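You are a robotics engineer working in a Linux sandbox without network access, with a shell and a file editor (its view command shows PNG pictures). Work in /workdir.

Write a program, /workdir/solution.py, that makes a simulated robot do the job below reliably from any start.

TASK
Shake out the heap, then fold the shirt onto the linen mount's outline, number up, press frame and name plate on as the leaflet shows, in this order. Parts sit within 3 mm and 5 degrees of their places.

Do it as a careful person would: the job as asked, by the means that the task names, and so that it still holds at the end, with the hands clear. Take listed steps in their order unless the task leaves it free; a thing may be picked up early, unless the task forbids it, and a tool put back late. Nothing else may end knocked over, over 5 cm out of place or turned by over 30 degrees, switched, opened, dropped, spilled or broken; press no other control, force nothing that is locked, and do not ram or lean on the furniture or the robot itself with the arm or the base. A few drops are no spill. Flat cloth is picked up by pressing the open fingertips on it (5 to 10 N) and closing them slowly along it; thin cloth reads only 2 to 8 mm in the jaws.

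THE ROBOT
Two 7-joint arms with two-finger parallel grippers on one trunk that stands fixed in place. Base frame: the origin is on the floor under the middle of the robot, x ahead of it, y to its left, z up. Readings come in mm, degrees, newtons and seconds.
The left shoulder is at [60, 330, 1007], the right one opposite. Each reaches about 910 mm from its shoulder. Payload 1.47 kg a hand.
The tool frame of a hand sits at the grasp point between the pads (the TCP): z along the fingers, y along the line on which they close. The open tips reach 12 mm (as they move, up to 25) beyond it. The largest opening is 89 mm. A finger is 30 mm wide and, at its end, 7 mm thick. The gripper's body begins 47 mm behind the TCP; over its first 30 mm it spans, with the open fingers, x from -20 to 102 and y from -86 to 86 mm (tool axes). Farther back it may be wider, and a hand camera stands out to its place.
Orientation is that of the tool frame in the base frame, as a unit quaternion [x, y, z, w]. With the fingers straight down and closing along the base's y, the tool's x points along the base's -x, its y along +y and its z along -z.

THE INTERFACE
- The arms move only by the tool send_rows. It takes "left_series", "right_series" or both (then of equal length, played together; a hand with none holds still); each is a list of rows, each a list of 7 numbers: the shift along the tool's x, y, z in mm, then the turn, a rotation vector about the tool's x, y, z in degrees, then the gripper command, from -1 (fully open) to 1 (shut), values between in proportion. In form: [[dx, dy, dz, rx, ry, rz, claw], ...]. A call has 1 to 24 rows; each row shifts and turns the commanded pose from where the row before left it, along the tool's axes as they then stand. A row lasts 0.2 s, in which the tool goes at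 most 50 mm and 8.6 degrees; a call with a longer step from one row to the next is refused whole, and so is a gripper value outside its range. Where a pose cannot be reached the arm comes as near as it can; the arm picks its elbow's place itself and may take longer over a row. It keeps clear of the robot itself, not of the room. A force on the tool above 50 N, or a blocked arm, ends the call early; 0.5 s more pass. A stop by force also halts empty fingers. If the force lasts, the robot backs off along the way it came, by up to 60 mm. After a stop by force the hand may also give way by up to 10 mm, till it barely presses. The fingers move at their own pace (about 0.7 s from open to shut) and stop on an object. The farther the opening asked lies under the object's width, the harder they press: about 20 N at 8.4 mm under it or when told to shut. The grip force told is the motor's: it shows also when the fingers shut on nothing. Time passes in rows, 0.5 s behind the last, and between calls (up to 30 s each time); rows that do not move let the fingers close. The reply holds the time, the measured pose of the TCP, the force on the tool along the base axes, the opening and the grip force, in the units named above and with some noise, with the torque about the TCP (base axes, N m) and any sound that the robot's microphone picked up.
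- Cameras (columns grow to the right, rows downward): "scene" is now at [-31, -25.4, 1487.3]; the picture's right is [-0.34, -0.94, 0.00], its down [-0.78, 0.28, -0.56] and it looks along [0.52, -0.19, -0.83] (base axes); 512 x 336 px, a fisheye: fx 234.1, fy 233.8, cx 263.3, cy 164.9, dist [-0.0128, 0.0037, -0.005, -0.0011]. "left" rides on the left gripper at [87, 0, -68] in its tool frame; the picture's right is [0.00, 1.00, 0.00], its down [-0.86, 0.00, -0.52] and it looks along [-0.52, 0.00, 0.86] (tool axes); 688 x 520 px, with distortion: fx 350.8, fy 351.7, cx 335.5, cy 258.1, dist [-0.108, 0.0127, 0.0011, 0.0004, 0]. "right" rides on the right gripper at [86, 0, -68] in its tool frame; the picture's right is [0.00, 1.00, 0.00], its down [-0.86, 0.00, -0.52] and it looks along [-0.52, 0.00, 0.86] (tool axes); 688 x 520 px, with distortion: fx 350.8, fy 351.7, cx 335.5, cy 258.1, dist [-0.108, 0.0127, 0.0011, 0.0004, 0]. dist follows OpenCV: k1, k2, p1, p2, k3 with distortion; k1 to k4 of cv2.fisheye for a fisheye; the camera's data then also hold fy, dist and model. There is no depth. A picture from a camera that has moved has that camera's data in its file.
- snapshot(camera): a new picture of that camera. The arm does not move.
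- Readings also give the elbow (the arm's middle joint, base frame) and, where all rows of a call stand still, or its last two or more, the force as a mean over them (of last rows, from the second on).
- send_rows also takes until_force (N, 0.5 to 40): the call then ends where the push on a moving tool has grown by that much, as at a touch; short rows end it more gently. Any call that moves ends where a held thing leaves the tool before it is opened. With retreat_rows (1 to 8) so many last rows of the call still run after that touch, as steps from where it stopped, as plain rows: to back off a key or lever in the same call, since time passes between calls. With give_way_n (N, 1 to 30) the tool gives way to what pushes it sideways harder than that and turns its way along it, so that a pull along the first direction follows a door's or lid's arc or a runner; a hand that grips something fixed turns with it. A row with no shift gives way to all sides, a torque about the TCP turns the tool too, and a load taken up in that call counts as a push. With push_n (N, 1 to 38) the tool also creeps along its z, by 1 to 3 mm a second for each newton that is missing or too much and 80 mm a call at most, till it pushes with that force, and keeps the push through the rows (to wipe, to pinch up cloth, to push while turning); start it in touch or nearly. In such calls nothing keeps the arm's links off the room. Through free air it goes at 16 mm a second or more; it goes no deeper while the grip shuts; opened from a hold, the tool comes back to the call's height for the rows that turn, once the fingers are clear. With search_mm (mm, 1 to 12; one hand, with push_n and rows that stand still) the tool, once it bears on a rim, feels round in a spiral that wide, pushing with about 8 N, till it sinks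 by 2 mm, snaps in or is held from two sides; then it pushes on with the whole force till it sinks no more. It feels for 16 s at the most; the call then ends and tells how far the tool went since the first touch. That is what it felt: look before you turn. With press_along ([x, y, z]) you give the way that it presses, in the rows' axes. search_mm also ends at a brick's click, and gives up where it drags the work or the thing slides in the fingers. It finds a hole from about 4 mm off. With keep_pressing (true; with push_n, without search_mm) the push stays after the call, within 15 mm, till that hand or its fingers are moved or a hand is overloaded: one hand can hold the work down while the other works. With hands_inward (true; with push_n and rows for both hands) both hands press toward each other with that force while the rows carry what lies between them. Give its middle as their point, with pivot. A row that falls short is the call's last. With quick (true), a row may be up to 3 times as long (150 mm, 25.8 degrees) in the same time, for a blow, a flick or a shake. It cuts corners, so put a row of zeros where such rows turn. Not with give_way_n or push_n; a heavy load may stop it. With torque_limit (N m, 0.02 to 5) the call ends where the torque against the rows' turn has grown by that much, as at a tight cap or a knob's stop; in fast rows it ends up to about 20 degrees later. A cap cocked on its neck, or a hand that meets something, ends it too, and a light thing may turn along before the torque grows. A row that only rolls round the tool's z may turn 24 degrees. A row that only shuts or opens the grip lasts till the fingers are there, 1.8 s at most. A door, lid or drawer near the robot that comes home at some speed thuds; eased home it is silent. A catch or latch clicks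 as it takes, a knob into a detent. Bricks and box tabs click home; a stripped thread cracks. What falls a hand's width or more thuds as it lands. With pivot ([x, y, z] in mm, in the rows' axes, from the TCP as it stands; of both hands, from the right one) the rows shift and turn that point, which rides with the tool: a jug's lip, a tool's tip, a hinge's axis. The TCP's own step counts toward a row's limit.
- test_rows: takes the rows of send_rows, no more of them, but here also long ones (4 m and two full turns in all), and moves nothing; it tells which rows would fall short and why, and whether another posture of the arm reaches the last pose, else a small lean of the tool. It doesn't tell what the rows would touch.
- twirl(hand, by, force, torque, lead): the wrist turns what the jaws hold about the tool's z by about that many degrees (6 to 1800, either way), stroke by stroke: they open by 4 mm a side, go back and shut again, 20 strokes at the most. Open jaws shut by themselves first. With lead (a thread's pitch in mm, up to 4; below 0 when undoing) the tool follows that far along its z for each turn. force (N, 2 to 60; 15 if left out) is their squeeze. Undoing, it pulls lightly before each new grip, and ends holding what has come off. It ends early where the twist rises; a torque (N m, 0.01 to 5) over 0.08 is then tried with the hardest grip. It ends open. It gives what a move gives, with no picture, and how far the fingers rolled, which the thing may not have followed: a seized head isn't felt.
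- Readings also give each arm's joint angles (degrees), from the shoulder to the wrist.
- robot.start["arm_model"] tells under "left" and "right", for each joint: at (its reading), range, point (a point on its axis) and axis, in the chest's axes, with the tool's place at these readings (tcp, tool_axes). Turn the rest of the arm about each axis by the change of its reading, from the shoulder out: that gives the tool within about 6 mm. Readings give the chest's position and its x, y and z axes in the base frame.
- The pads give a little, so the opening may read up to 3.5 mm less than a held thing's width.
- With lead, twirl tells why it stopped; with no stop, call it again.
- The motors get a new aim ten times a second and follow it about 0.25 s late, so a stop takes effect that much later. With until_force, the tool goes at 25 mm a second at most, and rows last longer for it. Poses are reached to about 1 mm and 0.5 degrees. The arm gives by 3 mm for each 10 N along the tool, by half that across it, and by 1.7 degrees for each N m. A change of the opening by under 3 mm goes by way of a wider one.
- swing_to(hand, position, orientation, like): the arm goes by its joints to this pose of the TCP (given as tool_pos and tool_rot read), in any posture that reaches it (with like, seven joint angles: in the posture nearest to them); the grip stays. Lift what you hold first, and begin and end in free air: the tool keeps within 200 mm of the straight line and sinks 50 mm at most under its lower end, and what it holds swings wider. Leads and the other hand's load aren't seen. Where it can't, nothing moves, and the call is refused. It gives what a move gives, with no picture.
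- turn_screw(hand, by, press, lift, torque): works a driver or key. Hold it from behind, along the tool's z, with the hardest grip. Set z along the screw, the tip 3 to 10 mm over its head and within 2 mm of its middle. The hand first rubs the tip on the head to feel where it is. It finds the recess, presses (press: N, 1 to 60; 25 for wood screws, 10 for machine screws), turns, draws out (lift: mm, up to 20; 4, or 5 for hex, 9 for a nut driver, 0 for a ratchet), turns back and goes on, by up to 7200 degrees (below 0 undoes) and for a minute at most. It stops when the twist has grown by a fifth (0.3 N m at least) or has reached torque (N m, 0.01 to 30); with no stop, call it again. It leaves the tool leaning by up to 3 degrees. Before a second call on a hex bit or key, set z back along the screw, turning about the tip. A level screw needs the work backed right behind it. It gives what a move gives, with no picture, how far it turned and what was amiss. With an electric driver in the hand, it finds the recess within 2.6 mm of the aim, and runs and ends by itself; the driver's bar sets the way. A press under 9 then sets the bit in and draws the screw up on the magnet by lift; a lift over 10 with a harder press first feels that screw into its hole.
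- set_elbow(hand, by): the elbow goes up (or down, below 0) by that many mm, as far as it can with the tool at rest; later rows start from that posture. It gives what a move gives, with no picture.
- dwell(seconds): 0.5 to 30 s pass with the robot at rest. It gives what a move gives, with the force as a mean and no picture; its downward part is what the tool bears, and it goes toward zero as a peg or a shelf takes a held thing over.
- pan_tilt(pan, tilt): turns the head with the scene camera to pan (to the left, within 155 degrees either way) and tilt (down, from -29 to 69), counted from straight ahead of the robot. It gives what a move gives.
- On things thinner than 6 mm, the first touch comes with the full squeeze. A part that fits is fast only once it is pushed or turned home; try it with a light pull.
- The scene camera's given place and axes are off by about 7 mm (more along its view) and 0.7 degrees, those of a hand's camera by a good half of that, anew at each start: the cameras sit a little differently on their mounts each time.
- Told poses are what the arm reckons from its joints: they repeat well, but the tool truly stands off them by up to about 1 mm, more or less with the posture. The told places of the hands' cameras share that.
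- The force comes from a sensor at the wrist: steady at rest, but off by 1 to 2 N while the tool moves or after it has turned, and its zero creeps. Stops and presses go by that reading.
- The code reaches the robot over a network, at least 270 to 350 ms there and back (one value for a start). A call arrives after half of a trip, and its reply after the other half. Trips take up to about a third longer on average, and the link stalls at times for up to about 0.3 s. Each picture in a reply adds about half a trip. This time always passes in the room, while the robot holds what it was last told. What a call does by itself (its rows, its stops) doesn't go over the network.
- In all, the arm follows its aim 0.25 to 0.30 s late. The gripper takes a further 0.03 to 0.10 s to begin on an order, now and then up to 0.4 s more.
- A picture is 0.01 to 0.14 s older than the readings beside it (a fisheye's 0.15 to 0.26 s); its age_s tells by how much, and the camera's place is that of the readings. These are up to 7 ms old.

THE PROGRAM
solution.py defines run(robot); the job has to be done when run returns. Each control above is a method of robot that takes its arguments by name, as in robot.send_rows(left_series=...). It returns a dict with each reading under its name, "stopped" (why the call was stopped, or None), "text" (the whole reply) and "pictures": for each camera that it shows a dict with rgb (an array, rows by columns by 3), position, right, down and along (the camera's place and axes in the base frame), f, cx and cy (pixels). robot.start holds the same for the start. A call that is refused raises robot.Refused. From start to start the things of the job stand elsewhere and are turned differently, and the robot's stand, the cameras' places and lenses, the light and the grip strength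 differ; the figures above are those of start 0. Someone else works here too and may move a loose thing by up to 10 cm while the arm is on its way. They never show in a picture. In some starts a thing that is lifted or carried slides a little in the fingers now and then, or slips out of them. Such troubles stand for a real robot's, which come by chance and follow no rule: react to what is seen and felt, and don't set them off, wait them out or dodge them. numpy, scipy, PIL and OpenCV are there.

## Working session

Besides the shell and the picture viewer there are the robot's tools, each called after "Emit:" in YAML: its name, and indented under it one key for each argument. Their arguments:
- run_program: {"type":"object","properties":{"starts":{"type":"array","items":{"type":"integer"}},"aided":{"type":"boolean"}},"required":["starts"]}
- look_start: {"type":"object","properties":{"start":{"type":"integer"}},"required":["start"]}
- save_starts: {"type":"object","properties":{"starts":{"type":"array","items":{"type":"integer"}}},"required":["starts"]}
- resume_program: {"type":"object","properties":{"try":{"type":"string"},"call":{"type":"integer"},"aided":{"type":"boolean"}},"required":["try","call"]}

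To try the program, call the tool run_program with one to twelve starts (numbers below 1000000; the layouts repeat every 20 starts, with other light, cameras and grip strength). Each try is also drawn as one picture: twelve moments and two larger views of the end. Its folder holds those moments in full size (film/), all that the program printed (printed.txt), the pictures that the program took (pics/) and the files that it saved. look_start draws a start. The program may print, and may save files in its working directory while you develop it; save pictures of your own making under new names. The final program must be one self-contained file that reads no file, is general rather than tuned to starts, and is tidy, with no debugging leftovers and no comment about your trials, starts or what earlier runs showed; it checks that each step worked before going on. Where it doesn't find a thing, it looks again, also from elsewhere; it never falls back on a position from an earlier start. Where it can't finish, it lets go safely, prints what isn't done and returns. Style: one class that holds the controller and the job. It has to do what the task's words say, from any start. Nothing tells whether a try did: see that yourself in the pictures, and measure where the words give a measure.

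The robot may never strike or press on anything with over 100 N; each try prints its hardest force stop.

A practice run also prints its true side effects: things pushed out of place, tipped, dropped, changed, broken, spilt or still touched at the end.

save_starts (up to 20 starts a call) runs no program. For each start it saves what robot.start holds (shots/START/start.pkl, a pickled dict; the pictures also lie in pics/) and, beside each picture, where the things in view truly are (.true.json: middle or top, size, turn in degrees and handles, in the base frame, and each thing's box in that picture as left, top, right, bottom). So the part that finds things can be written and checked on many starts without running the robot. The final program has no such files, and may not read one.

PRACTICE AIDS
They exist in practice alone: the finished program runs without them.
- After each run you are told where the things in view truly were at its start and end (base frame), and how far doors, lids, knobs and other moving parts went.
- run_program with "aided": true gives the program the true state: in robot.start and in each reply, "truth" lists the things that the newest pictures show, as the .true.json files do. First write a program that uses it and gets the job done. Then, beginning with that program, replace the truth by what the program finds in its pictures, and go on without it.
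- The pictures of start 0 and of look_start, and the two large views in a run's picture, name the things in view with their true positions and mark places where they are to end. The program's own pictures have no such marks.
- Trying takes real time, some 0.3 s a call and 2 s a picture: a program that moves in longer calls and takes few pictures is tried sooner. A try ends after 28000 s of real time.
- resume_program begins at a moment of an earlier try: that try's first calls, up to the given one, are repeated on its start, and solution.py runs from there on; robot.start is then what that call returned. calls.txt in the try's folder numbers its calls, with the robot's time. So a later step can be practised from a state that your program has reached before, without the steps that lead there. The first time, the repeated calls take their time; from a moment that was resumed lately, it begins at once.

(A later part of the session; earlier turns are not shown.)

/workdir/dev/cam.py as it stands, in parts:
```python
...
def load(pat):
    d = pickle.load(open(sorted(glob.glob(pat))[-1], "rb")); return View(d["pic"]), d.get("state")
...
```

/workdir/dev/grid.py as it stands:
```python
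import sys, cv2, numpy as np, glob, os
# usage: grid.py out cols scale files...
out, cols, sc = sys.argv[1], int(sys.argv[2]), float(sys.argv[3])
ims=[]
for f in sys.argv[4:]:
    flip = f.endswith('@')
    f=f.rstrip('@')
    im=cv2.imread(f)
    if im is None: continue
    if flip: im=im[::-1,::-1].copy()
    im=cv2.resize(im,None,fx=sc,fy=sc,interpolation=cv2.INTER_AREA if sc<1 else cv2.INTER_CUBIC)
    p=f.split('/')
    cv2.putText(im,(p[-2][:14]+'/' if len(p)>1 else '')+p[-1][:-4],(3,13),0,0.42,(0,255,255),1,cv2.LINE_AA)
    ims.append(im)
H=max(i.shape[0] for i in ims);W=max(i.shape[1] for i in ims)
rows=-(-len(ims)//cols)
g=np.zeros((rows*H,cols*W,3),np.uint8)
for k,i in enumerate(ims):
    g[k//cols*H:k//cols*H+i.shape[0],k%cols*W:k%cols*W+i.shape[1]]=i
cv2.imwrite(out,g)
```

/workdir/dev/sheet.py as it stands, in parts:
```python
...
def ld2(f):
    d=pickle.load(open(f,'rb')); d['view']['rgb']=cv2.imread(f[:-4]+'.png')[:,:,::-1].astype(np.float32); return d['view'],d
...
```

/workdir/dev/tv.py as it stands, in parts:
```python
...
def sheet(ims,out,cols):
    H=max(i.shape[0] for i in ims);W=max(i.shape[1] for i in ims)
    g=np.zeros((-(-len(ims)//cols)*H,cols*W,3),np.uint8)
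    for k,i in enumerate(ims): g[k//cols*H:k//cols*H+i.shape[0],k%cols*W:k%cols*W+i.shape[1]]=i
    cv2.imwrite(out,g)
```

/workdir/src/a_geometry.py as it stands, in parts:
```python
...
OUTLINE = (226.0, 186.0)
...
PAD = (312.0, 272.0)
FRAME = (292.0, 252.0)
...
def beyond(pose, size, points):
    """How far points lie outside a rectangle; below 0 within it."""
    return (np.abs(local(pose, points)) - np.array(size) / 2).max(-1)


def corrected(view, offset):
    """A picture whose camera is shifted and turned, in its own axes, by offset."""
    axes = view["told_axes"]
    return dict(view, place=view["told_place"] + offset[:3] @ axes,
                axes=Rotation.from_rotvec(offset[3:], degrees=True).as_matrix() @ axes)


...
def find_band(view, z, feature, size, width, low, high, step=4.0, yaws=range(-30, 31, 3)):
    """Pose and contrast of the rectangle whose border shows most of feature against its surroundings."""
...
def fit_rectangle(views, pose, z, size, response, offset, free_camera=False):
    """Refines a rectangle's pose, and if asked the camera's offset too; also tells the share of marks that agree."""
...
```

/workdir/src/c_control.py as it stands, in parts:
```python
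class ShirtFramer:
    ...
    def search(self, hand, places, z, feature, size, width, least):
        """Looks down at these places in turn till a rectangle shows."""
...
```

```bash
cd /workdir; python3 dev/grid.py /tmp/a.png 3 0.9 runs/008_start16/p013_plate_l.png runs/008_start16/p017_lifted_l.png runs/008_start16/p019_seat_l.png runs/008_start16/p027_end_l.png runs/012_start9/p014_search_r.png runs/012_start5/p018_calibrate_r.png; grep -A4 -E "#(1[0-9]|2[0-9]) " runs/008_start16/log.txt | cut -c1-200 | head -70; python3 -c "
import json;print(json.dumps(json.load(open('shots/16/pics/000_scene.true.json')))[:2500])" || ls shots/16
```

```text
#10 open t=36.0 real=53 stop=None
     l [399, 331, 1100] e[-0.7, 1.3, 0.3] F[0.1, 0.2, 0.3] g45.0/0 q[15, -27, -11, 120, -5, 86, 5] el[-23, 362, 1291]
     r [400, -330, 1101] e[0.2, 0.3, 0.8] F[-0.1, -0.3, 0.2] g45.0/0 q[25, -28, -18, 120, -8, 87, 9] el[-19, -384, 1289]
   pic p011_pressed_s ([[451, -11, 742], [397, -17, 741], [345, 83, 741], [441, -94, 741], [296, 8, 744]], 0.2, {'top_z': 838.0})
   true glazed box frame ([380.0, 350.0, 796.0], -90.0, 0, [760.0, 832.0])
--
#12 plate t=39.9 real=57 stop=None
     l [249, -303, 849] e[1.4, 0.4, -0.7] F[0.4, -0.4, 0.1] g35.6/0 q[58, 31, 16, 107, 18, 17, -44] el[152, 157, 1232]
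     r [451, -400, 1151] e[0.9, 0.3, 1.2] F[-0.1, -0.1, -0.1] g45.0/0 q[23, -16, -27, 101, -7, 93, -4] el[38, -365, 1302]
   pic p013_plate_l ([[451, -11, 742], [397, -17, 741], [345, 83, 741], [441, -94, 741], [296, 8, 744]], 0.2, {'top_z': 838.0})
#14 grip t=44.0 real=62 stop=None
     l [249, -303, 784] e[0.7, 0.1, -0.1] F[-2.1, -0.8, 0.7] g18.0/28 q[57, 40, 18, 106, 18, 9, -47] el[170, 133, 1201]
   pic p015_grip_l ([[451, -11, 742], [397, -17, 741], [345, 83, 741], [441, -94, 741], [296, 8, 744]], 0.2, {'top_z': 838.0})
#16 lift t=46.4 real=67 stop=None
     l [251, -303, 900] e[2.6, 0.0, -0.2] F[0.4, -0.1, 0.3] g16.1/28 q[57, 26, 16, 105, 16, 23, -40] el[142, 176, 1248]
   pic p017_lifted_l ([[451, -11, 742], [397, -17, 741], [345, 83, 741], [441, -94, 741], [296, 8, 744]], 0.2, {'top_z': 838.0})
   true name plate ([250.0, -304.0, 871.0], -97.0, 1, [866.0, 877.0])
#18 overseat t=52.2 real=78 stop=None
     l [243, 350, 878] e[-0.1, -0.2, 1.1] F[0.5, -0.2, 0.1] g16.1/28 q[-8, -49, -30, 170, 4, 69, -118] el[-134, 331, 1232]
   pic p019_seat_l ([[451, -11, 742], [397, -17, 741], [345, 83, 741], [441, -94, 741], [296, 8, 744]], 0.2, {'top_z': 838.0})
   true name plate ([243.0, 349.0, 849.0], -91.0, 1, [843.0, 856.0])
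#21 search t=56.5 real=86 stop=stopped in row 3 (left hand): it sank and bears again, or is held from two sides; the commanded pose is now the measured one
     l [243, 350, 861] e[0.0, 0.2, -5.9] F[0.4, -0.4, 1.6] g16.1/28 q[-7, -47, -32, 172, 4, 65, -120] el[-124, 335, 1241]
     the left tool went since the first touch: [0.0, 0.2, -0.6] | stopped in row 3 (left hand): it sank and bears again, or is held from two sides; the commanded pose is now the measured one
   true name plate ([243.0, 350.0, 833.0], -90.0, 0, [827.0, 838.0])
   pic p022_in_l ([[451, -11, 742], [397, -17, 741], [345, 83, 741], [441, -94, 741], [296, 8, 744]], 0.2, {'top_z': 838.0})
#23 open t=59.9 real=91 stop=None
     l [243, 350, 876] e[0.1, -0.1, 0.0] F[0.0, -0.4, 0.6] g0.0/22 q[-7, -49, -31, 170, 4, 68, -118] el[-133, 332, 1234]
   pic p024_in_l ([[451, -11, 742], [397, -17, 741], [345, 83, 741], [441, -94, 741], [296, 8, 744]], 0.2, {'top_z': 838.0})
   true name plate ([243.0, 350.0, 832.0], -90.0, 0, [827.0, 838.0])
#25 press t=63.0 real=97 stop=stopped in row 9 (left hand): the force on the tool changed by as much as was asked; the commanded pose now lies on the row's line, as far along as the tool got
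     l [243, 351, 867] e[0.3, 0.4, 10.7] F[-0.6, -0.5, 1.1] g0.0/22 q[-7, -47, -32, 171, 4, 66, -119] el[-127, 335, 1239]
     heard: snap, pop | stopped in row 9 (left hand): the force on the tool changed by as much as was asked; the commanded pose now lies on the row's line, as far along as the tool got
   true name plate ([243.0, 350.0, 832.0], -90.0, 0, [827.0, 838.0])
   pic p027_end_l ([[451, -11, 742], [397, -17, 741], [345, 83, 741], [441, -94, 741], [296, 8, 744]], 0.2, {'top_z': 838.0})
{"time_s": 0.0, "things": [{"name": "blue team shirt", "centre": [381.0, -18.0, 770.0], "corners": [[285.0, 25.0, 742.0], [395.0, -107.0, 749.0], [489.0, -20.0, 751.0], [341.0, 95.0, 748.0]], "top_z": 838.0, "own_corners": [[451.0, -11.0, 742.0], [397.0, -17.0, 741.0], [345.0, 83.0, 741.0], [441.0, -94.0, 741.0]], "lies_open": 0.2, "neck": [296.0, 8.0, 744.0], "box": [265, 170, 322, 221]}, {"name": "glazed box frame", "centre": [421.0, -324.0, 787.0], "size": [252.0, 292.0, 72.0], "yaw": -97.0, "tilt": 0, "foot_top_z": [751.0, 823.0], "box": [337, 153, 414, 251]}, {"name": "name plate", "centre": [248.0, -303.0, 757.0], "size": [66.0, 16.0, 12.0], "yaw": -97.0, "tilt": 0, "foot_top_z": [751.0, 763.0], "box": [361, 236, 380, 248]}, {"name": "box frame board", "centre": [390.0, -321.0, 748.0], "size": [255.0, 325.0, 17.0], "yaw": -97.0, "tilt": 0, "foot_top_z": [740.0, 757.0], "box": [332, 167, 406, 265]}, {"name": "linen mount", "centre": [380.0, 349.0, 759.0], "size": [252.0, 292.0, 15.0], "yaw": -90.0, "tilt": 0, "foot_top_z": [752.0, 767.0], "box": [161, 142, 244, 220]}, {"name": "mounting pad", "centre": [380.0, 349.0, 749.0], "size": [272.0, 312.0, 18.0], "yaw": -90.0, "tilt": 0, "foot_top_z": [740.0, 758.0], "box": [160, 142, 248, 224]}, {"name": "shirt leaflet", "centre":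 [889.0, -31.0, 873.0], "size": [420.0, 193.0, 265.0], "yaw": -91.0, "tilt": 0, "foot_top_z": [740.0, 1005.0], "box": [299, 56, 371, 132]}]}
```

View /tmp/a.png

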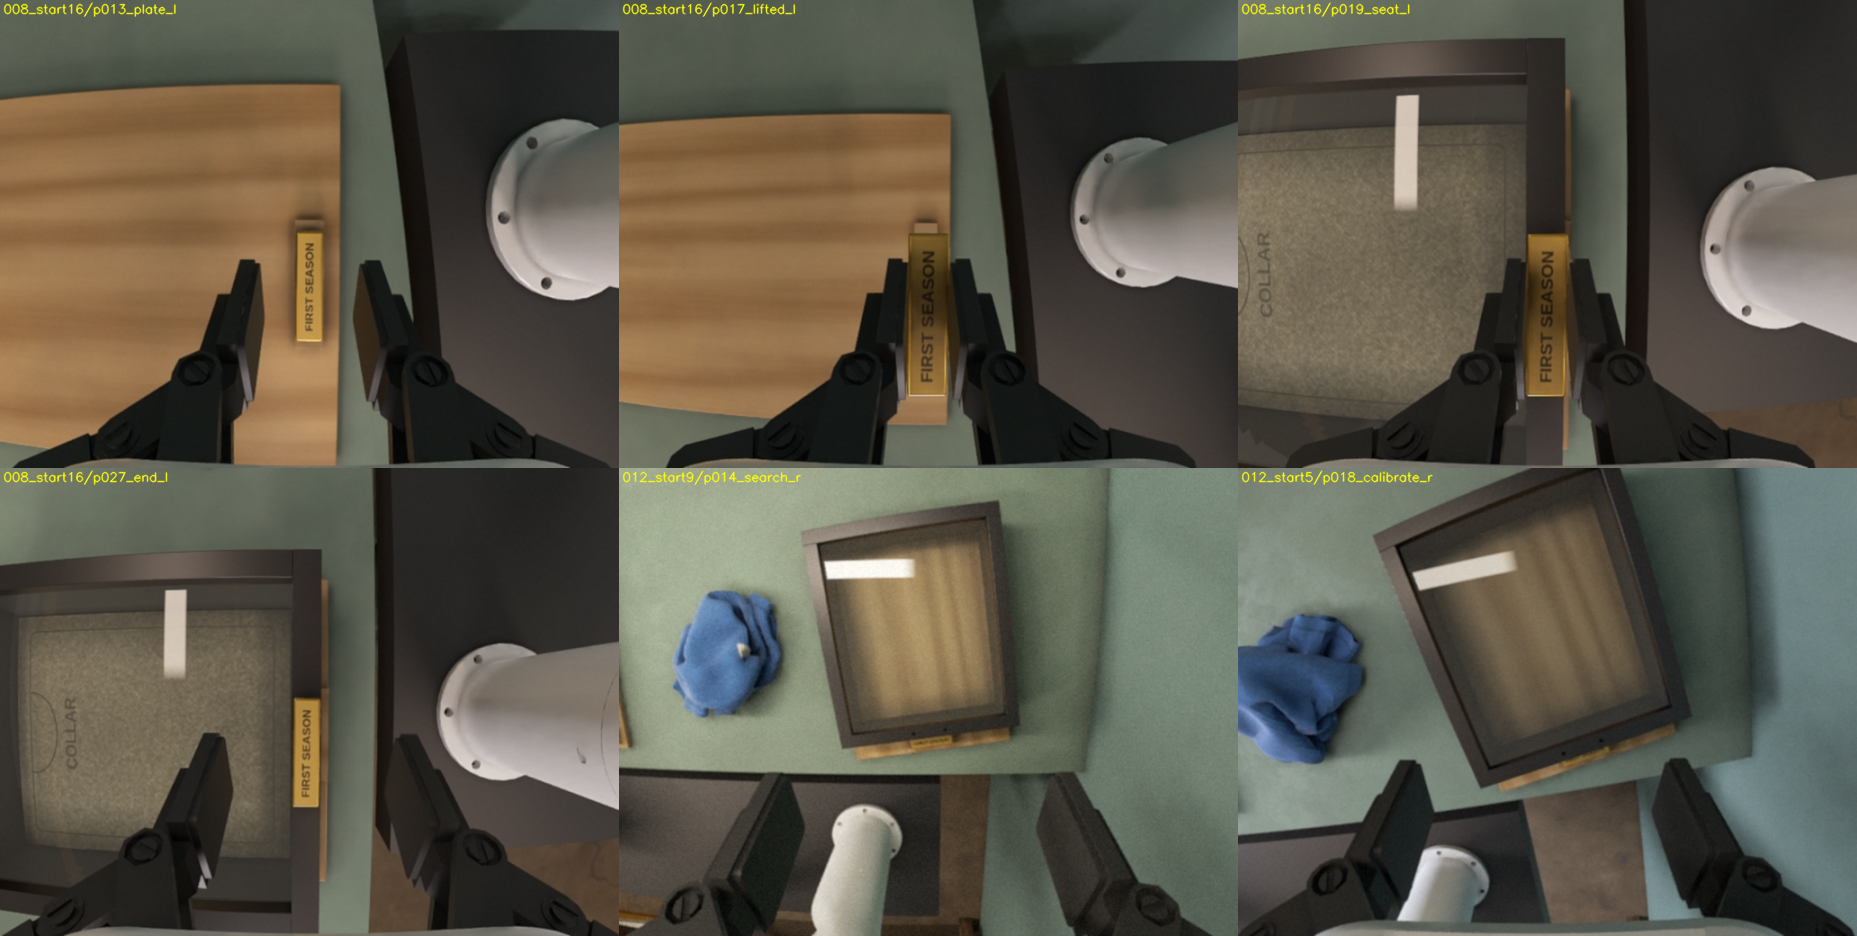

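```bash
cd /workdir; python3 - <<'E'
import re,glob,pickle,numpy as np
exec(open('src/a_geometry.py').read())
for d in sorted(glob.glob('runs/012_start*'),key=lambda s:int(s.split('start')[1])):
    L=open(d+'/log.txt').read().split('\n')
    fs=sorted(glob.glob(d+'/p*shake_out*.pkl'))
    if not fs: continue
    P=pickle.load(open(fs[0],'rb')); fr=P['frame']
    print(d,'mount',P['mount'].round(),'frame',fr.round(),'lane',round(P['lane']))
    for i,l in enumerate(L):
        m=re.search(r'> pinch\(\{right:\[(.*?), (.*?)\]\},\{right:0.0',l)
        if m and float(m.group(1))<500: print('   P right sleeve',beyond(fr,FRAME,np.array([float(m.group(1)),float(m.group(2))])).round(),L[i+2][9:60] if 'r [' in L[i+2] else L[i+3][9:60], 'HIT' if 'limit' in ''.join(L[i:i+6]) else '')
        if 'other arm' in l and 'fold' in ''.join(L[i+1:i+4]): print('\n'.join(x[:210] for x in L[i-4:i+1]))
E
```

```text
runs/012_start0 mount [380. 250.   0.] frame [ 415. -468.   -3.] lane -100
runs/012_start1 mount [381. 248.   0.] frame [ 414. -473.   -0.] lane -110
runs/012_start2 mount [380. 260.   0.] frame [ 422. -460.   -2.] lane -93
   > pinch({left:[388.0, -302.4],right:[661.5, -235.6]},{right:0.0}) 
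      #60 send_rows 12 {quick:True} t=164.7 real=1519
         l [390, -230, 909] h82 l5 e[1.4, 70.2, 137.4] F[-0.2, -0.2, 0.1] g40.0/0 q[33, 41, 38, 77, -24, 66, 155] el[232, 181, 1200]
         r [661, -236, 880] h0 l0 e[-0.6, -0.6, 109.2] F[-0.5, 1.1, 0.5] g39.5/0 q[3, 31, 8, 89, -5, 60, 12] el[256, -313, 1230]
         TEXT left hand out of reach, approached as far as the arm can: row 8 (row 8: the arm would meet the other arm; short by 76.0 mm and 1.0 degrees)
runs/012_start5 mount [382. 149.   0.] frame [ 415. -543.   10.] lane -158
   P right sleeve 67.0 r [385, -349, 772] h-32 l-10 e[1.3, 0.2, -0.6] F[0. 
   P right sleeve 62.0 r [437, -348, 784] h0 l0 e[1.0, 0.4, 13.4] F[0.0, 1 HIT
   P right sleeve 62.0 r [432, -347, 782] h0 l0 e[-0.6, 1.0, 12.0] F[0.3,  HIT
   P right sleeve 61.0 r [432, -349, 784] h0 l0 e[-0.6, 0.2, 13.1] F[-0.4, HIT
   P right sleeve 61.0 r [434, -349, 784] h0 l0 e[0.2, -0.2, 13.3] F[-0.1, HIT
   P right sleeve 61.0 r [431, -350, 784] h0 l0 e[-1.4, 0.3, 13.7] F[-0.2, HIT
runs/012_start6 mount [379. 149.  -0.] frame [ 406. -531.   -2.] lane -165
   > pinch({left:[368.0, -364.6],right:[689.0, -310.7]},None) 
      #138 send_rows 12 {quick:True} t=420.0 real=3217
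         l [370, -282, 911] h82 l15 e[1.6, 76.0, 137.6] F[0.3, -0.3, 0.2] g40.8/0 q[-100, -41, 152, 74, 31, 60, 129] el[125, 110, 1196]
         r [688, -310, 881] h-90 l0 e[-0.5, 0.6, 110.9] F[0.2, 0.3, -0.2] g40.0/0 q[15, 37, -18, 81, 12, 64, 85] el[273, -290, 1211]
         TEXT left hand out of reach, approached as far as the arm can: row 8 (row 8: the arm would meet the other arm; short by 80.0 mm and 2.0 degrees)
runs/012_start7 mount [380. 148.  -0.] frame [ 416. -567.   -2.] lane -200
runs/012_start8 mount [379. 249.   0.] frame [ 413. -478.   -3.] lane -111
   > fold_over({left:[393.6, -56.2],right:[681.3, -148.4]}) 
      #80 send_rows 12 {} t=254.0 real=2461
         l [386, -261, 830] h82 l8 e[-8.5, -208.0, 53.6] F[-0.1, -0.3, -0.3] g4.0/21 q[30, 54, 45, 76, -36, 59, 160] el[264, 167, 1149]
         r [678, -219, 800] h0 l0 e[-3.5, -70.4, 23.7] F[-0.2, 0.0, 0.0] g4.0/10 q[20, 42, -12, 86, 10, 54, 4] el[284, -262, 1190]
         TEXT left hand out of reach, approached as far as the arm can: row 4 (row 4: the arm would meet the other arm; short by 29.0 mm and 0.0 degrees)
runs/012_start9 mount [380. 250.  -0.] frame [ 421. -423.    8.] lane -56
   P right sleeve 73.0 r [362, -230, 770] h0 l0 e[-0.6, 0.2, -0.8] F[0.0,  
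runs/012_start11 mount [379. 249.   0.] frame [ 407. -440.   -7.] lane -64
   > pinch({left:[378.9, -282.4],right:[686.0, -203.1]},None) 
      #66 send_rows 12 {quick:True} t=190.7 real=1822
         l [378, -209, 904] h82 l2 e[-0.5, 72.6, 132.7] F[-0.8, -0.3, 0.2] g40.0/0 q[53, 33, 8, 83, -4, 63, 144] el[175, 164, 1226]
         r [684, -203, 880] h-90 l0 e[-1.7, 0.1, 109.3] F[0.1, 0.3, -0.2] g40.3/0 q[6, 38, 7, 78, -5, 64, 104] el[279, -299, 1207]
         TEXT left hand out of reach, approached as far as the arm can: row 8 (row 8: the arm would meet the other arm; short by 76.0 mm and 1.0 degrees)
runs/012_start13 mount [380. 149.  -1.] frame [ 412. -506.    4.] lane -157
runs/012_start19 mount [381. 149.  -0.] frame [ 405. -549.   -6.] lane -174
   P right sleeve 40.0 r [389, -382, 804] h0 l0 e[4.0, -1.6, 33.0] F[-2.2, HIT
```

```bash
cd /workdir; python3 - <<'E'
import re,glob,pickle,numpy as np
np.set_printoptions(precision=1,suppress=True,linewidth=170)
for d in sorted(glob.glob('runs/012_start*'),key=lambda s:int(s.split('start')[1])):
    fs=sorted(glob.glob(d+'/p*.pkl')); seen={}
    for f in fs:
        P=pickle.load(open(f,'rb'))
        for t in P['truth'] or []:
            if t['name'] in('linen mount','glazed box frame','name plate'):
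                v=(t['centre'][0],t['centre'][1],t['yaw']+90)
                s=seen.setdefault(t['name'],[])
                if not s or np.abs(np.subtract(s[-1][1],v)).max()>1: s.append((f.split('/')[-1][:4],v))
    print(d,P['mount'],P['frame'],P['offset']['left'],P['offset']['right']); print('    ',seen)
E
```

```text
runs/012_start0 [380.2 250.    0.2] [ 415.3 -468.3   -3.1] [-2.9 -2.1 10.9  0.3 -0.7 -0.1] [ 0.7  0.6 25.2 -1.4  0.7  0.1]
     {'glazed box frame': [('p004', (412.0, -461.0, -2.0))], 'name plate': [('p004', (238.0, -453.0, -2.0))], 'linen mount': [('p004', (380.0, 249.0, 0.0))]}
runs/012_start1 [381.2 247.9   0.1] [ 414.5 -472.6   -0.5] [ 4.2  4.3  1.3 -0.2  0.2  0.1] [-0.6 -3.1 -2.1  0.2  0.5  0.1]
     {'glazed box frame': [('p004', (415.0, -471.0, 0.0))], 'name plate': [('p004', (241.0, -470.0, 0.0))], 'linen mount': [('p004', (380.0, 249.0, 0.0))]}
runs/012_start2 [380.2 260.2   0.1] [ 422.1 -459.7   -2.3] [ 10.1   4.3 -12.8  -0.6   0.9   0.1] [ 0.1 -0.9  1.8 -0.1  0.  -0. ]
     {'glazed box frame': [('p004', (424.0, -459.0, -2.0))], 'name plate': [('p004', (250.0, -451.0, -2.0))], 'linen mount': [('p004', (380.0, 249.0, 0.0))]}
runs/012_start5 [381.6 149.3   0.1] [ 415.2 -542.5   10. ] [ 3.7 -2.6 -4.1  0.3 -0.1 -0. ] [-1.4 -4.1 -5.7  0.5 -0.2  0. ]
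     {'glazed box frame': [('p004', (414.0, -541.0, 10.0))], 'name plate': [('p004', (243.0, -570.0, 10.0))], 'linen mount': [('p004', (380.0, 149.0, 0.0))]}
runs/012_start6 [379.1 149.1  -0.3] [ 405.5 -531.    -2. ] [ 2.2 -3.8  8.2  0.  -0.4 -0.1] [-1.2 -1.6  8.3  0.1  0.1  0. ]
     {'glazed box frame': [('p004', (406.0, -532.0, -2.0))], 'name plate': [('p004', (232.0, -525.0, -2.0))], 'linen mount': [('p004', (380.0, 149.0, 0.0))]}
runs/012_start7 [380.3 148.2  -0.1] [ 415.9 -566.9   -2.2] [ 1.2  0.1  3.5 -0.1 -0.4 -0.1] [ 9.7  7.3 -6.5 -1.   1.3  0. ]
     {'glazed box frame': [('p004', (416.0, -560.0, -2.0))], 'name plate': [('p004', (242.0, -554.0, -2.0))], 'linen mount': [('p004', (380.0, 149.0, 0.0))]}
runs/012_start8 [379.3 248.7   0.1] [ 412.6 -477.9   -2.5] [-3.4  2.1  2.1  0.5  0.3  0.1] [ 1.7 -0.1 -6.8  0.1 -0.  -0. ]
     {'glazed box frame': [('p004', (411.0, -479.0, -3.0))], 'name plate': [('p004', (237.0, -471.0, -3.0))], 'linen mount': [('p004', (380.0, 249.0, 0.0))]}
runs/012_start9 [380.4 250.2  -0.4] [ 421.1 -423.4    8. ] [-5.2 -1.7  0.3 -0.4 -0.2 -0.1] [ 1.9 -3.8  0.7 -0.2  0.4  0.1]
     {'glazed box frame': [('p004', (420.0, -423.0, 8.0))], 'name plate': [('p004', (248.0, -446.0, 8.0))], 'linen mount': [('p004', (380.0, 249.0, 0.0))]}
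runs/012_start11 [379.5 249.3   0.3] [ 407.5 -440.3   -6.5] [-3.5 -0.7  2.2 -0.2  0.1  0. ] [ 4.4 -0.9  6.3  0.6 -0.2 -0.1]
     {'glazed box frame': [('p004', (407.0, -440.0, -7.0))], 'name plate': [('p004', (234.0, -419.0, -7.0))], 'linen mount': [('p004', (380.0, 249.0, 0.0))]}
runs/012_start13 [379.7 148.6  -0.5] [ 412.2 -505.8    4.5] [ 1.1 -4.2 -0.9  0.   0.2  0.1] [ 0.  -3.8  4.   0.1 -0.2 -0. ]
     {'glazed box frame': [('p004', (414.0, -506.0, 5.0))], 'name plate': [('p004', (240.0, -520.0, 5.0))], 'linen mount': [('p004', (380.0, 149.0, 0.0))]}
runs/012_start16 [379.8 348.2  -0.4] None [-2.   4.   3.7 -0.   0.2  0. ] [0. 0. 0. 0. 0. 0.]
     {'glazed box frame': [('p004', (421.0, -324.0, -7.0))], 'name plate': [('p004', (248.0, -303.0, -7.0))], 'linen mount': [('p004', (380.0, 349.0, 0.0))]}
runs/012_start19 [380.9 149.4  -0.3] [ 405.2 -549.5   -6.1] [-0.3 -5.8 -7.3  0.7 -0.2 -0. ] [-0.6  1.3  2.  -0.1 -0.2  0. ]
     {'glazed box frame': [('p004', (407.0, -532.0, -6.0))], 'name plate': [('p004', (234.0, -513.0, -6.0))], 'linen mount': [('p004', (380.0, 149.0, 0.0))]}
```

```bash
cd /workdir; cat dev/tv.py; cat > /tmp/cal.py <<'E'
import glob,pickle,numpy as np,sys
exec(open('/workdir/dev/sheet.py').read().split("if __name__")[0])
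np.set_printoptions(precision=1,suppress=True,linewidth=190)
for d in sorted(glob.glob('runs/012_start*'),key=lambda s:int(s.split('start')[1])):
    for cam,name,z0,feat,size0,w,z,size,resp in (('l','linen mount',758,warmth,PAD,24,767,OUTLINE,dark_line),('r','glazed box frame',823,darkness,FRAME,18,823,FRAME,dark_to_light)):
        out=[]
        for f in sorted(glob.glob(d+f'/p0[012]*_[sc][ea][al]*_{cam}.pkl')):
            v,P=ld2(f); v=corrected(v,np.zeros(6))
            t=[t for t in P['truth'] if t['name']==name][0]; T=np.array([*t['centre'][:2],t['yaw']+90])
            p,c=find_band(v,z0,feat,size0,w,T[:2]-260,T[:2]+260)
            p2,_,a=fit_rectangle([v],p,z,size,resp,np.zeros(6))
            out.append(f"{p-T} {p2-T} {a:.2f}")
        print(d[9:],cam,' | '.join(out))
E
python3 /tmp/cal.py
```

```text
import sys, pickle, glob, json, time
exec(open('/workdir/src/a_geometry.py').read())
def mkview(pic, offset=np.zeros(6)):
    u,_,v=np.linalg.svd(np.array([pic["right"],pic["down"],pic["along"]],float))
    return corrected(dict(pic, rgb=np.asarray(pic["rgb"],np.float32), told_place=np.array(pic["position"],float), told_axes=u@v), offset)
def ld(f):
    d=pickle.load(open(f,'rb')); return mkview(d['pic']), d.get('state')
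def tr(st,name):
    for t in st.get('truth') or []:
        if t['name']==name: return t
exec(open('/workdir/src/b_cloth.py').read())
def shirt(st):
    t=tr(st,'blue team shirt'); return None if t is None else np.array(t['own_corners']+[t['neck']])
def topimg(col):
    return np.ascontiguousarray(np.nan_to_num(col)[::-1,::-1,::-1].astype(np.uint8))
def pix(P,xy,cell=2.0):
    return (int(round((P[-1,-1,1]-xy[1])/cell)),int(round((P[-1,-1,0]-xy[0])/cell)))
def sheet(ims,out,cols):
    H=max(i.shape[0] for i in ims);W=max(i.shape[1] for i in ims)
    g=np.zeros((-(-len(ims)//cols)*H,cols*W,3),np.uint8)
    for k,i in enumerate(ims): g[k//cols*H:k//cols*H+i.shape[0],k%cols*W:k%cols*W+i.shape[1]]=i
    cv2.imwrite(out,g)
start0 l [4. 4. 0.] [3.4 3.7 0.1] 1.00 | [-4.  4.  0.] [-2.3  3.8  0.1] 1.00 | [0. 4. 0.] [2.3 2.4 0.1] 1.00 | [4. 0. 0.] [ 3.1 -0.9  0.1] 1.00
start0 r [-4. -8. -1.] [-6.  -4.3 -0.5] 0.94 | [-4. -4. -4.] [-4.  -7.  -0.4] 1.00 | [-4. -8. -1.] [-6.5 -3.8 -0.4] 0.88 | [  4. -20.  -4.] [ 3.4 -9.6 -0.4] 0.94
start1 l [4. 0. 0.] [4.2 1.4 0.1] 1.00 | [0. 0. 3.] [-1.4  1.8  0.1] 1.00 | [0. 0. 0.] [3.8 2.5 0.1] 1.00 | [ 4. -4.  3.] [ 4.7 -3.1  0.1] 1.00
start1 r [ -4. -12.  -3.] [-2.6 -5.5 -0.4] 0.94 | [ -8. -12.  -3.] [ -5.3 -12.6  -0.6] 0.75 | [ -4. -12.  -3.] [-3.6 -4.9 -0.4] 0.88 | [  4. -16.  -3.] [  2.8 -17.8  -0.4] 0.56
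start2 l [-4. 12.  3.] [-1.8  9.8  0.3] 0.88 | [-8. -4.  3.] [-9.3 -2.4  0.2] 1.00 | [-4.  8. -3.] [-3.4  8.2  1.5] 0.81 | [8. 8. 3.] [8.4 5.4 0.2] 0.75
start2 r [-4. -4. -1.] [-3.  -0.6 -0.3] 1.00 | [-4. -8. -1.] [-1.7  0.3 -0.3] 0.94 | [-4. -4. -1.] [-3.1 -0.5 -0.3] 0.81 | [ -4. -12.  -1.] [-2.2 -1.7 -0.3] 0.94
start5 l [0. 4. 3.] [1.  5.5 0.1] 1.00 | [-4.  0.  3.] [-3.  -0.7  0. ] 1.00 | [-4.  4. -3.] [-0.7  4.3  0.1] 1.00 | [4. 4. 3.] [5.5 3.  0.1] 1.00
start5 r [ 0. -4. -1.] [-0.3 -1.3 -0.1] 1.00 | [ 0. -4. -1.] [ 1.4 -0.1 -0. ] 1.00 | [-4. -4. -1.] [-1.2 -1.4 -0.1] 0.81 | [ 0. -4. -1.] [ 0.8 -3.1 -0.1] 1.00
start6 l [-4.  4.  0.] [-2.4  6.  -0.3] 1.00 | [-8. -4.  0.] [-6.5 -1.9 -0.4] 1.00 | [-4.  4.  0.] [-3.4  4.2 -0.3] 1.00 | [4. 4. 0.] [ 3.6  3.3 -0.4] 1.00
start6 r [-4. -8. -1.] [ 0.5 -0.6 -0.1] 1.00 | [-4. -8. -1.] [-2.2  0.6 -0.1] 0.81 | [-4. -4. -1.] [-0.5 -0.9 -0. ] 0.81 | [ 0. -8. -1.] [1.7 1.5 0.1] 1.00
start7 l [0. 4. 0.] [ 0.7  3.2 -0.1] 1.00 | [-4.  0.  0.] [-3.8 -0.6 -0.1] 1.00 | [-4.  0.  0.] [ 0.1  2.6 -0.1] 1.00 | [4. 0. 0.] [ 4.1  0.3 -0.2] 1.00
start7 r [ 0. -8. -4.] [0.8 1.  0. ] 0.94 | [ -4. -16.  -4.] [ -2.  -17.5   0. ] 0.88 | [-4. -4. -1.] [0.3 0.6 0.3] 0.75 | [  0. -12.  -4.] [ -0.7 -13.7   0.1] 0.81
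start8 l [ 8. -4.  0.] [ 6.5 -5.6  0.1] 1.00 | [ 4.  8. -3.] [ 4.9  6.  -0. ] 1.00 | [ 0. -4.  0.] [ 5.6 -4.4  0.1] 1.00 | [-4. -8.  0.] [-3.8 -7.8  0. ] 1.00
start8 r [0. 0. 0.] [0.9 3.9 0.4] 0.94 | [ 4. -8. -3.] [ 2.9 -6.7  0.3] 0.69 | [0. 0. 0.] [1.4 3.  0.6] 0.81 | [  0. -12.  -3.] [ -0.9 -10.6   0.4] 0.81
start9 l [-4. -4. -3.] [-4.5 -2.2 -0.3] 1.00 | [ 4. -4. -3.] [ 4.  -3.5 -0.4] 1.00 | [-4. -4. -3.] [-3.  -3.4 -0.4] 1.00 | [-4.  4. -3.] [-4.7  4.2 -0.4] 1.00
start9 r [-4. -8.  1.] [-4.1 -1.   0.1] 0.94 | [0. 0. 1.] [-0.3  5.1  0.1] 0.94 | [-8. -4. -2.] [-4.   0.   0.1] 0.81 | [ 0. -8.  1.] [ 0.3 -5.7  0.1] 0.94
start11 l [-4. -4.  0.] [-2.  -3.8  0.3] 1.00 | [4. 0. 3.] [ 3.5 -1.1  0.3] 1.00 | [-4. -4.  0.] [-1.1 -3.7  0.3] 1.00 | [-4.  0.  3.] [-4.9  0.2  0.3] 1.00
start11 r [ 4. -4.  1.] [6.  6.  0.3] 1.00 | [  4. -16.  -2.] [ 7.2 -5.6  0.3] 0.88 | [4. 0. 1.] [5.9 5.1 0.5] 0.81 | [-8. -4.  1.] [ -6.  -10.8   0.4] 0.75
start13 l [-4.  0. -3.] [-4.6 -1.  -0.6] 1.00 | [ 0. -4. -3.] [ 0.6 -4.7 -0.5] 1.00 | [-4. -4. -3.] [-4.5 -1.6 -0.5] 1.00 | [-4.  4. -3.] [-2.5  3.3 -0.6] 1.00
start13 r [-4. -4.  1.] [-3.2  1.7 -0.7] 0.94 | [-4. -4.  1.] [ 0.2  1.9 -0.5] 0.94 | [-8.  0. -2.] [-3.8  1.9 -0.5] 0.81 | [-4. -4. -2.] [-4.1 -0.7 -0.6] 0.94
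start16 l [ 4. -4.  0.] [ 4.  -3.8 -0.4] 1.00 | [4. 4. 0.] [ 3.2  3.8 -0.4] 1.00 | [ 0. -4.  0.] [ 4.9 -2.9 -0.4] 1.00 | [-4. -4.  0.] [-1.7 -6.1 -0.4] 1.00
start16 r [-4. -8.  1.] [-3.3 -4.2  0.1] 1.00 | [-4. -4. -2.] [-5.1  1.5  0.1] 1.00 | [-4. -8.  1.] [-3.9 -3.9  0.1] 0.81
start19 l [ 0.  4. -3.] [-0.7  2.  -0.5] 0.94 | [ 0.  0. -3.] [-0.2 -1.5 -0.3] 0.81 | [-4.  0. -3.] [-2.2  0.6  0.5] 0.56 | [ 0.  4. -3.] [ 1.2  3.  -0.3] 0.81
start19 r [ 0. -8. -3.] [ 1.2  0.6 -0.1] 0.94 | [ 0. -8.  0.] [ 0.9 -1.4 -0. ] 0.88 | [-4. -4.  0.] [ 0.9  0.3 -0. ] 0.75 | [-4. -8. -3.] [ -2.4 -16.4  -0.1] 0.81
```

```bash
cd /workdir; python3 dev/grid.py /tmp/a.png 3 0.9 runs/012_start2/p0{08,10,12}_*.png runs/012_start0/p0{16,18,20}_*.png
```

```text
(no output)
```

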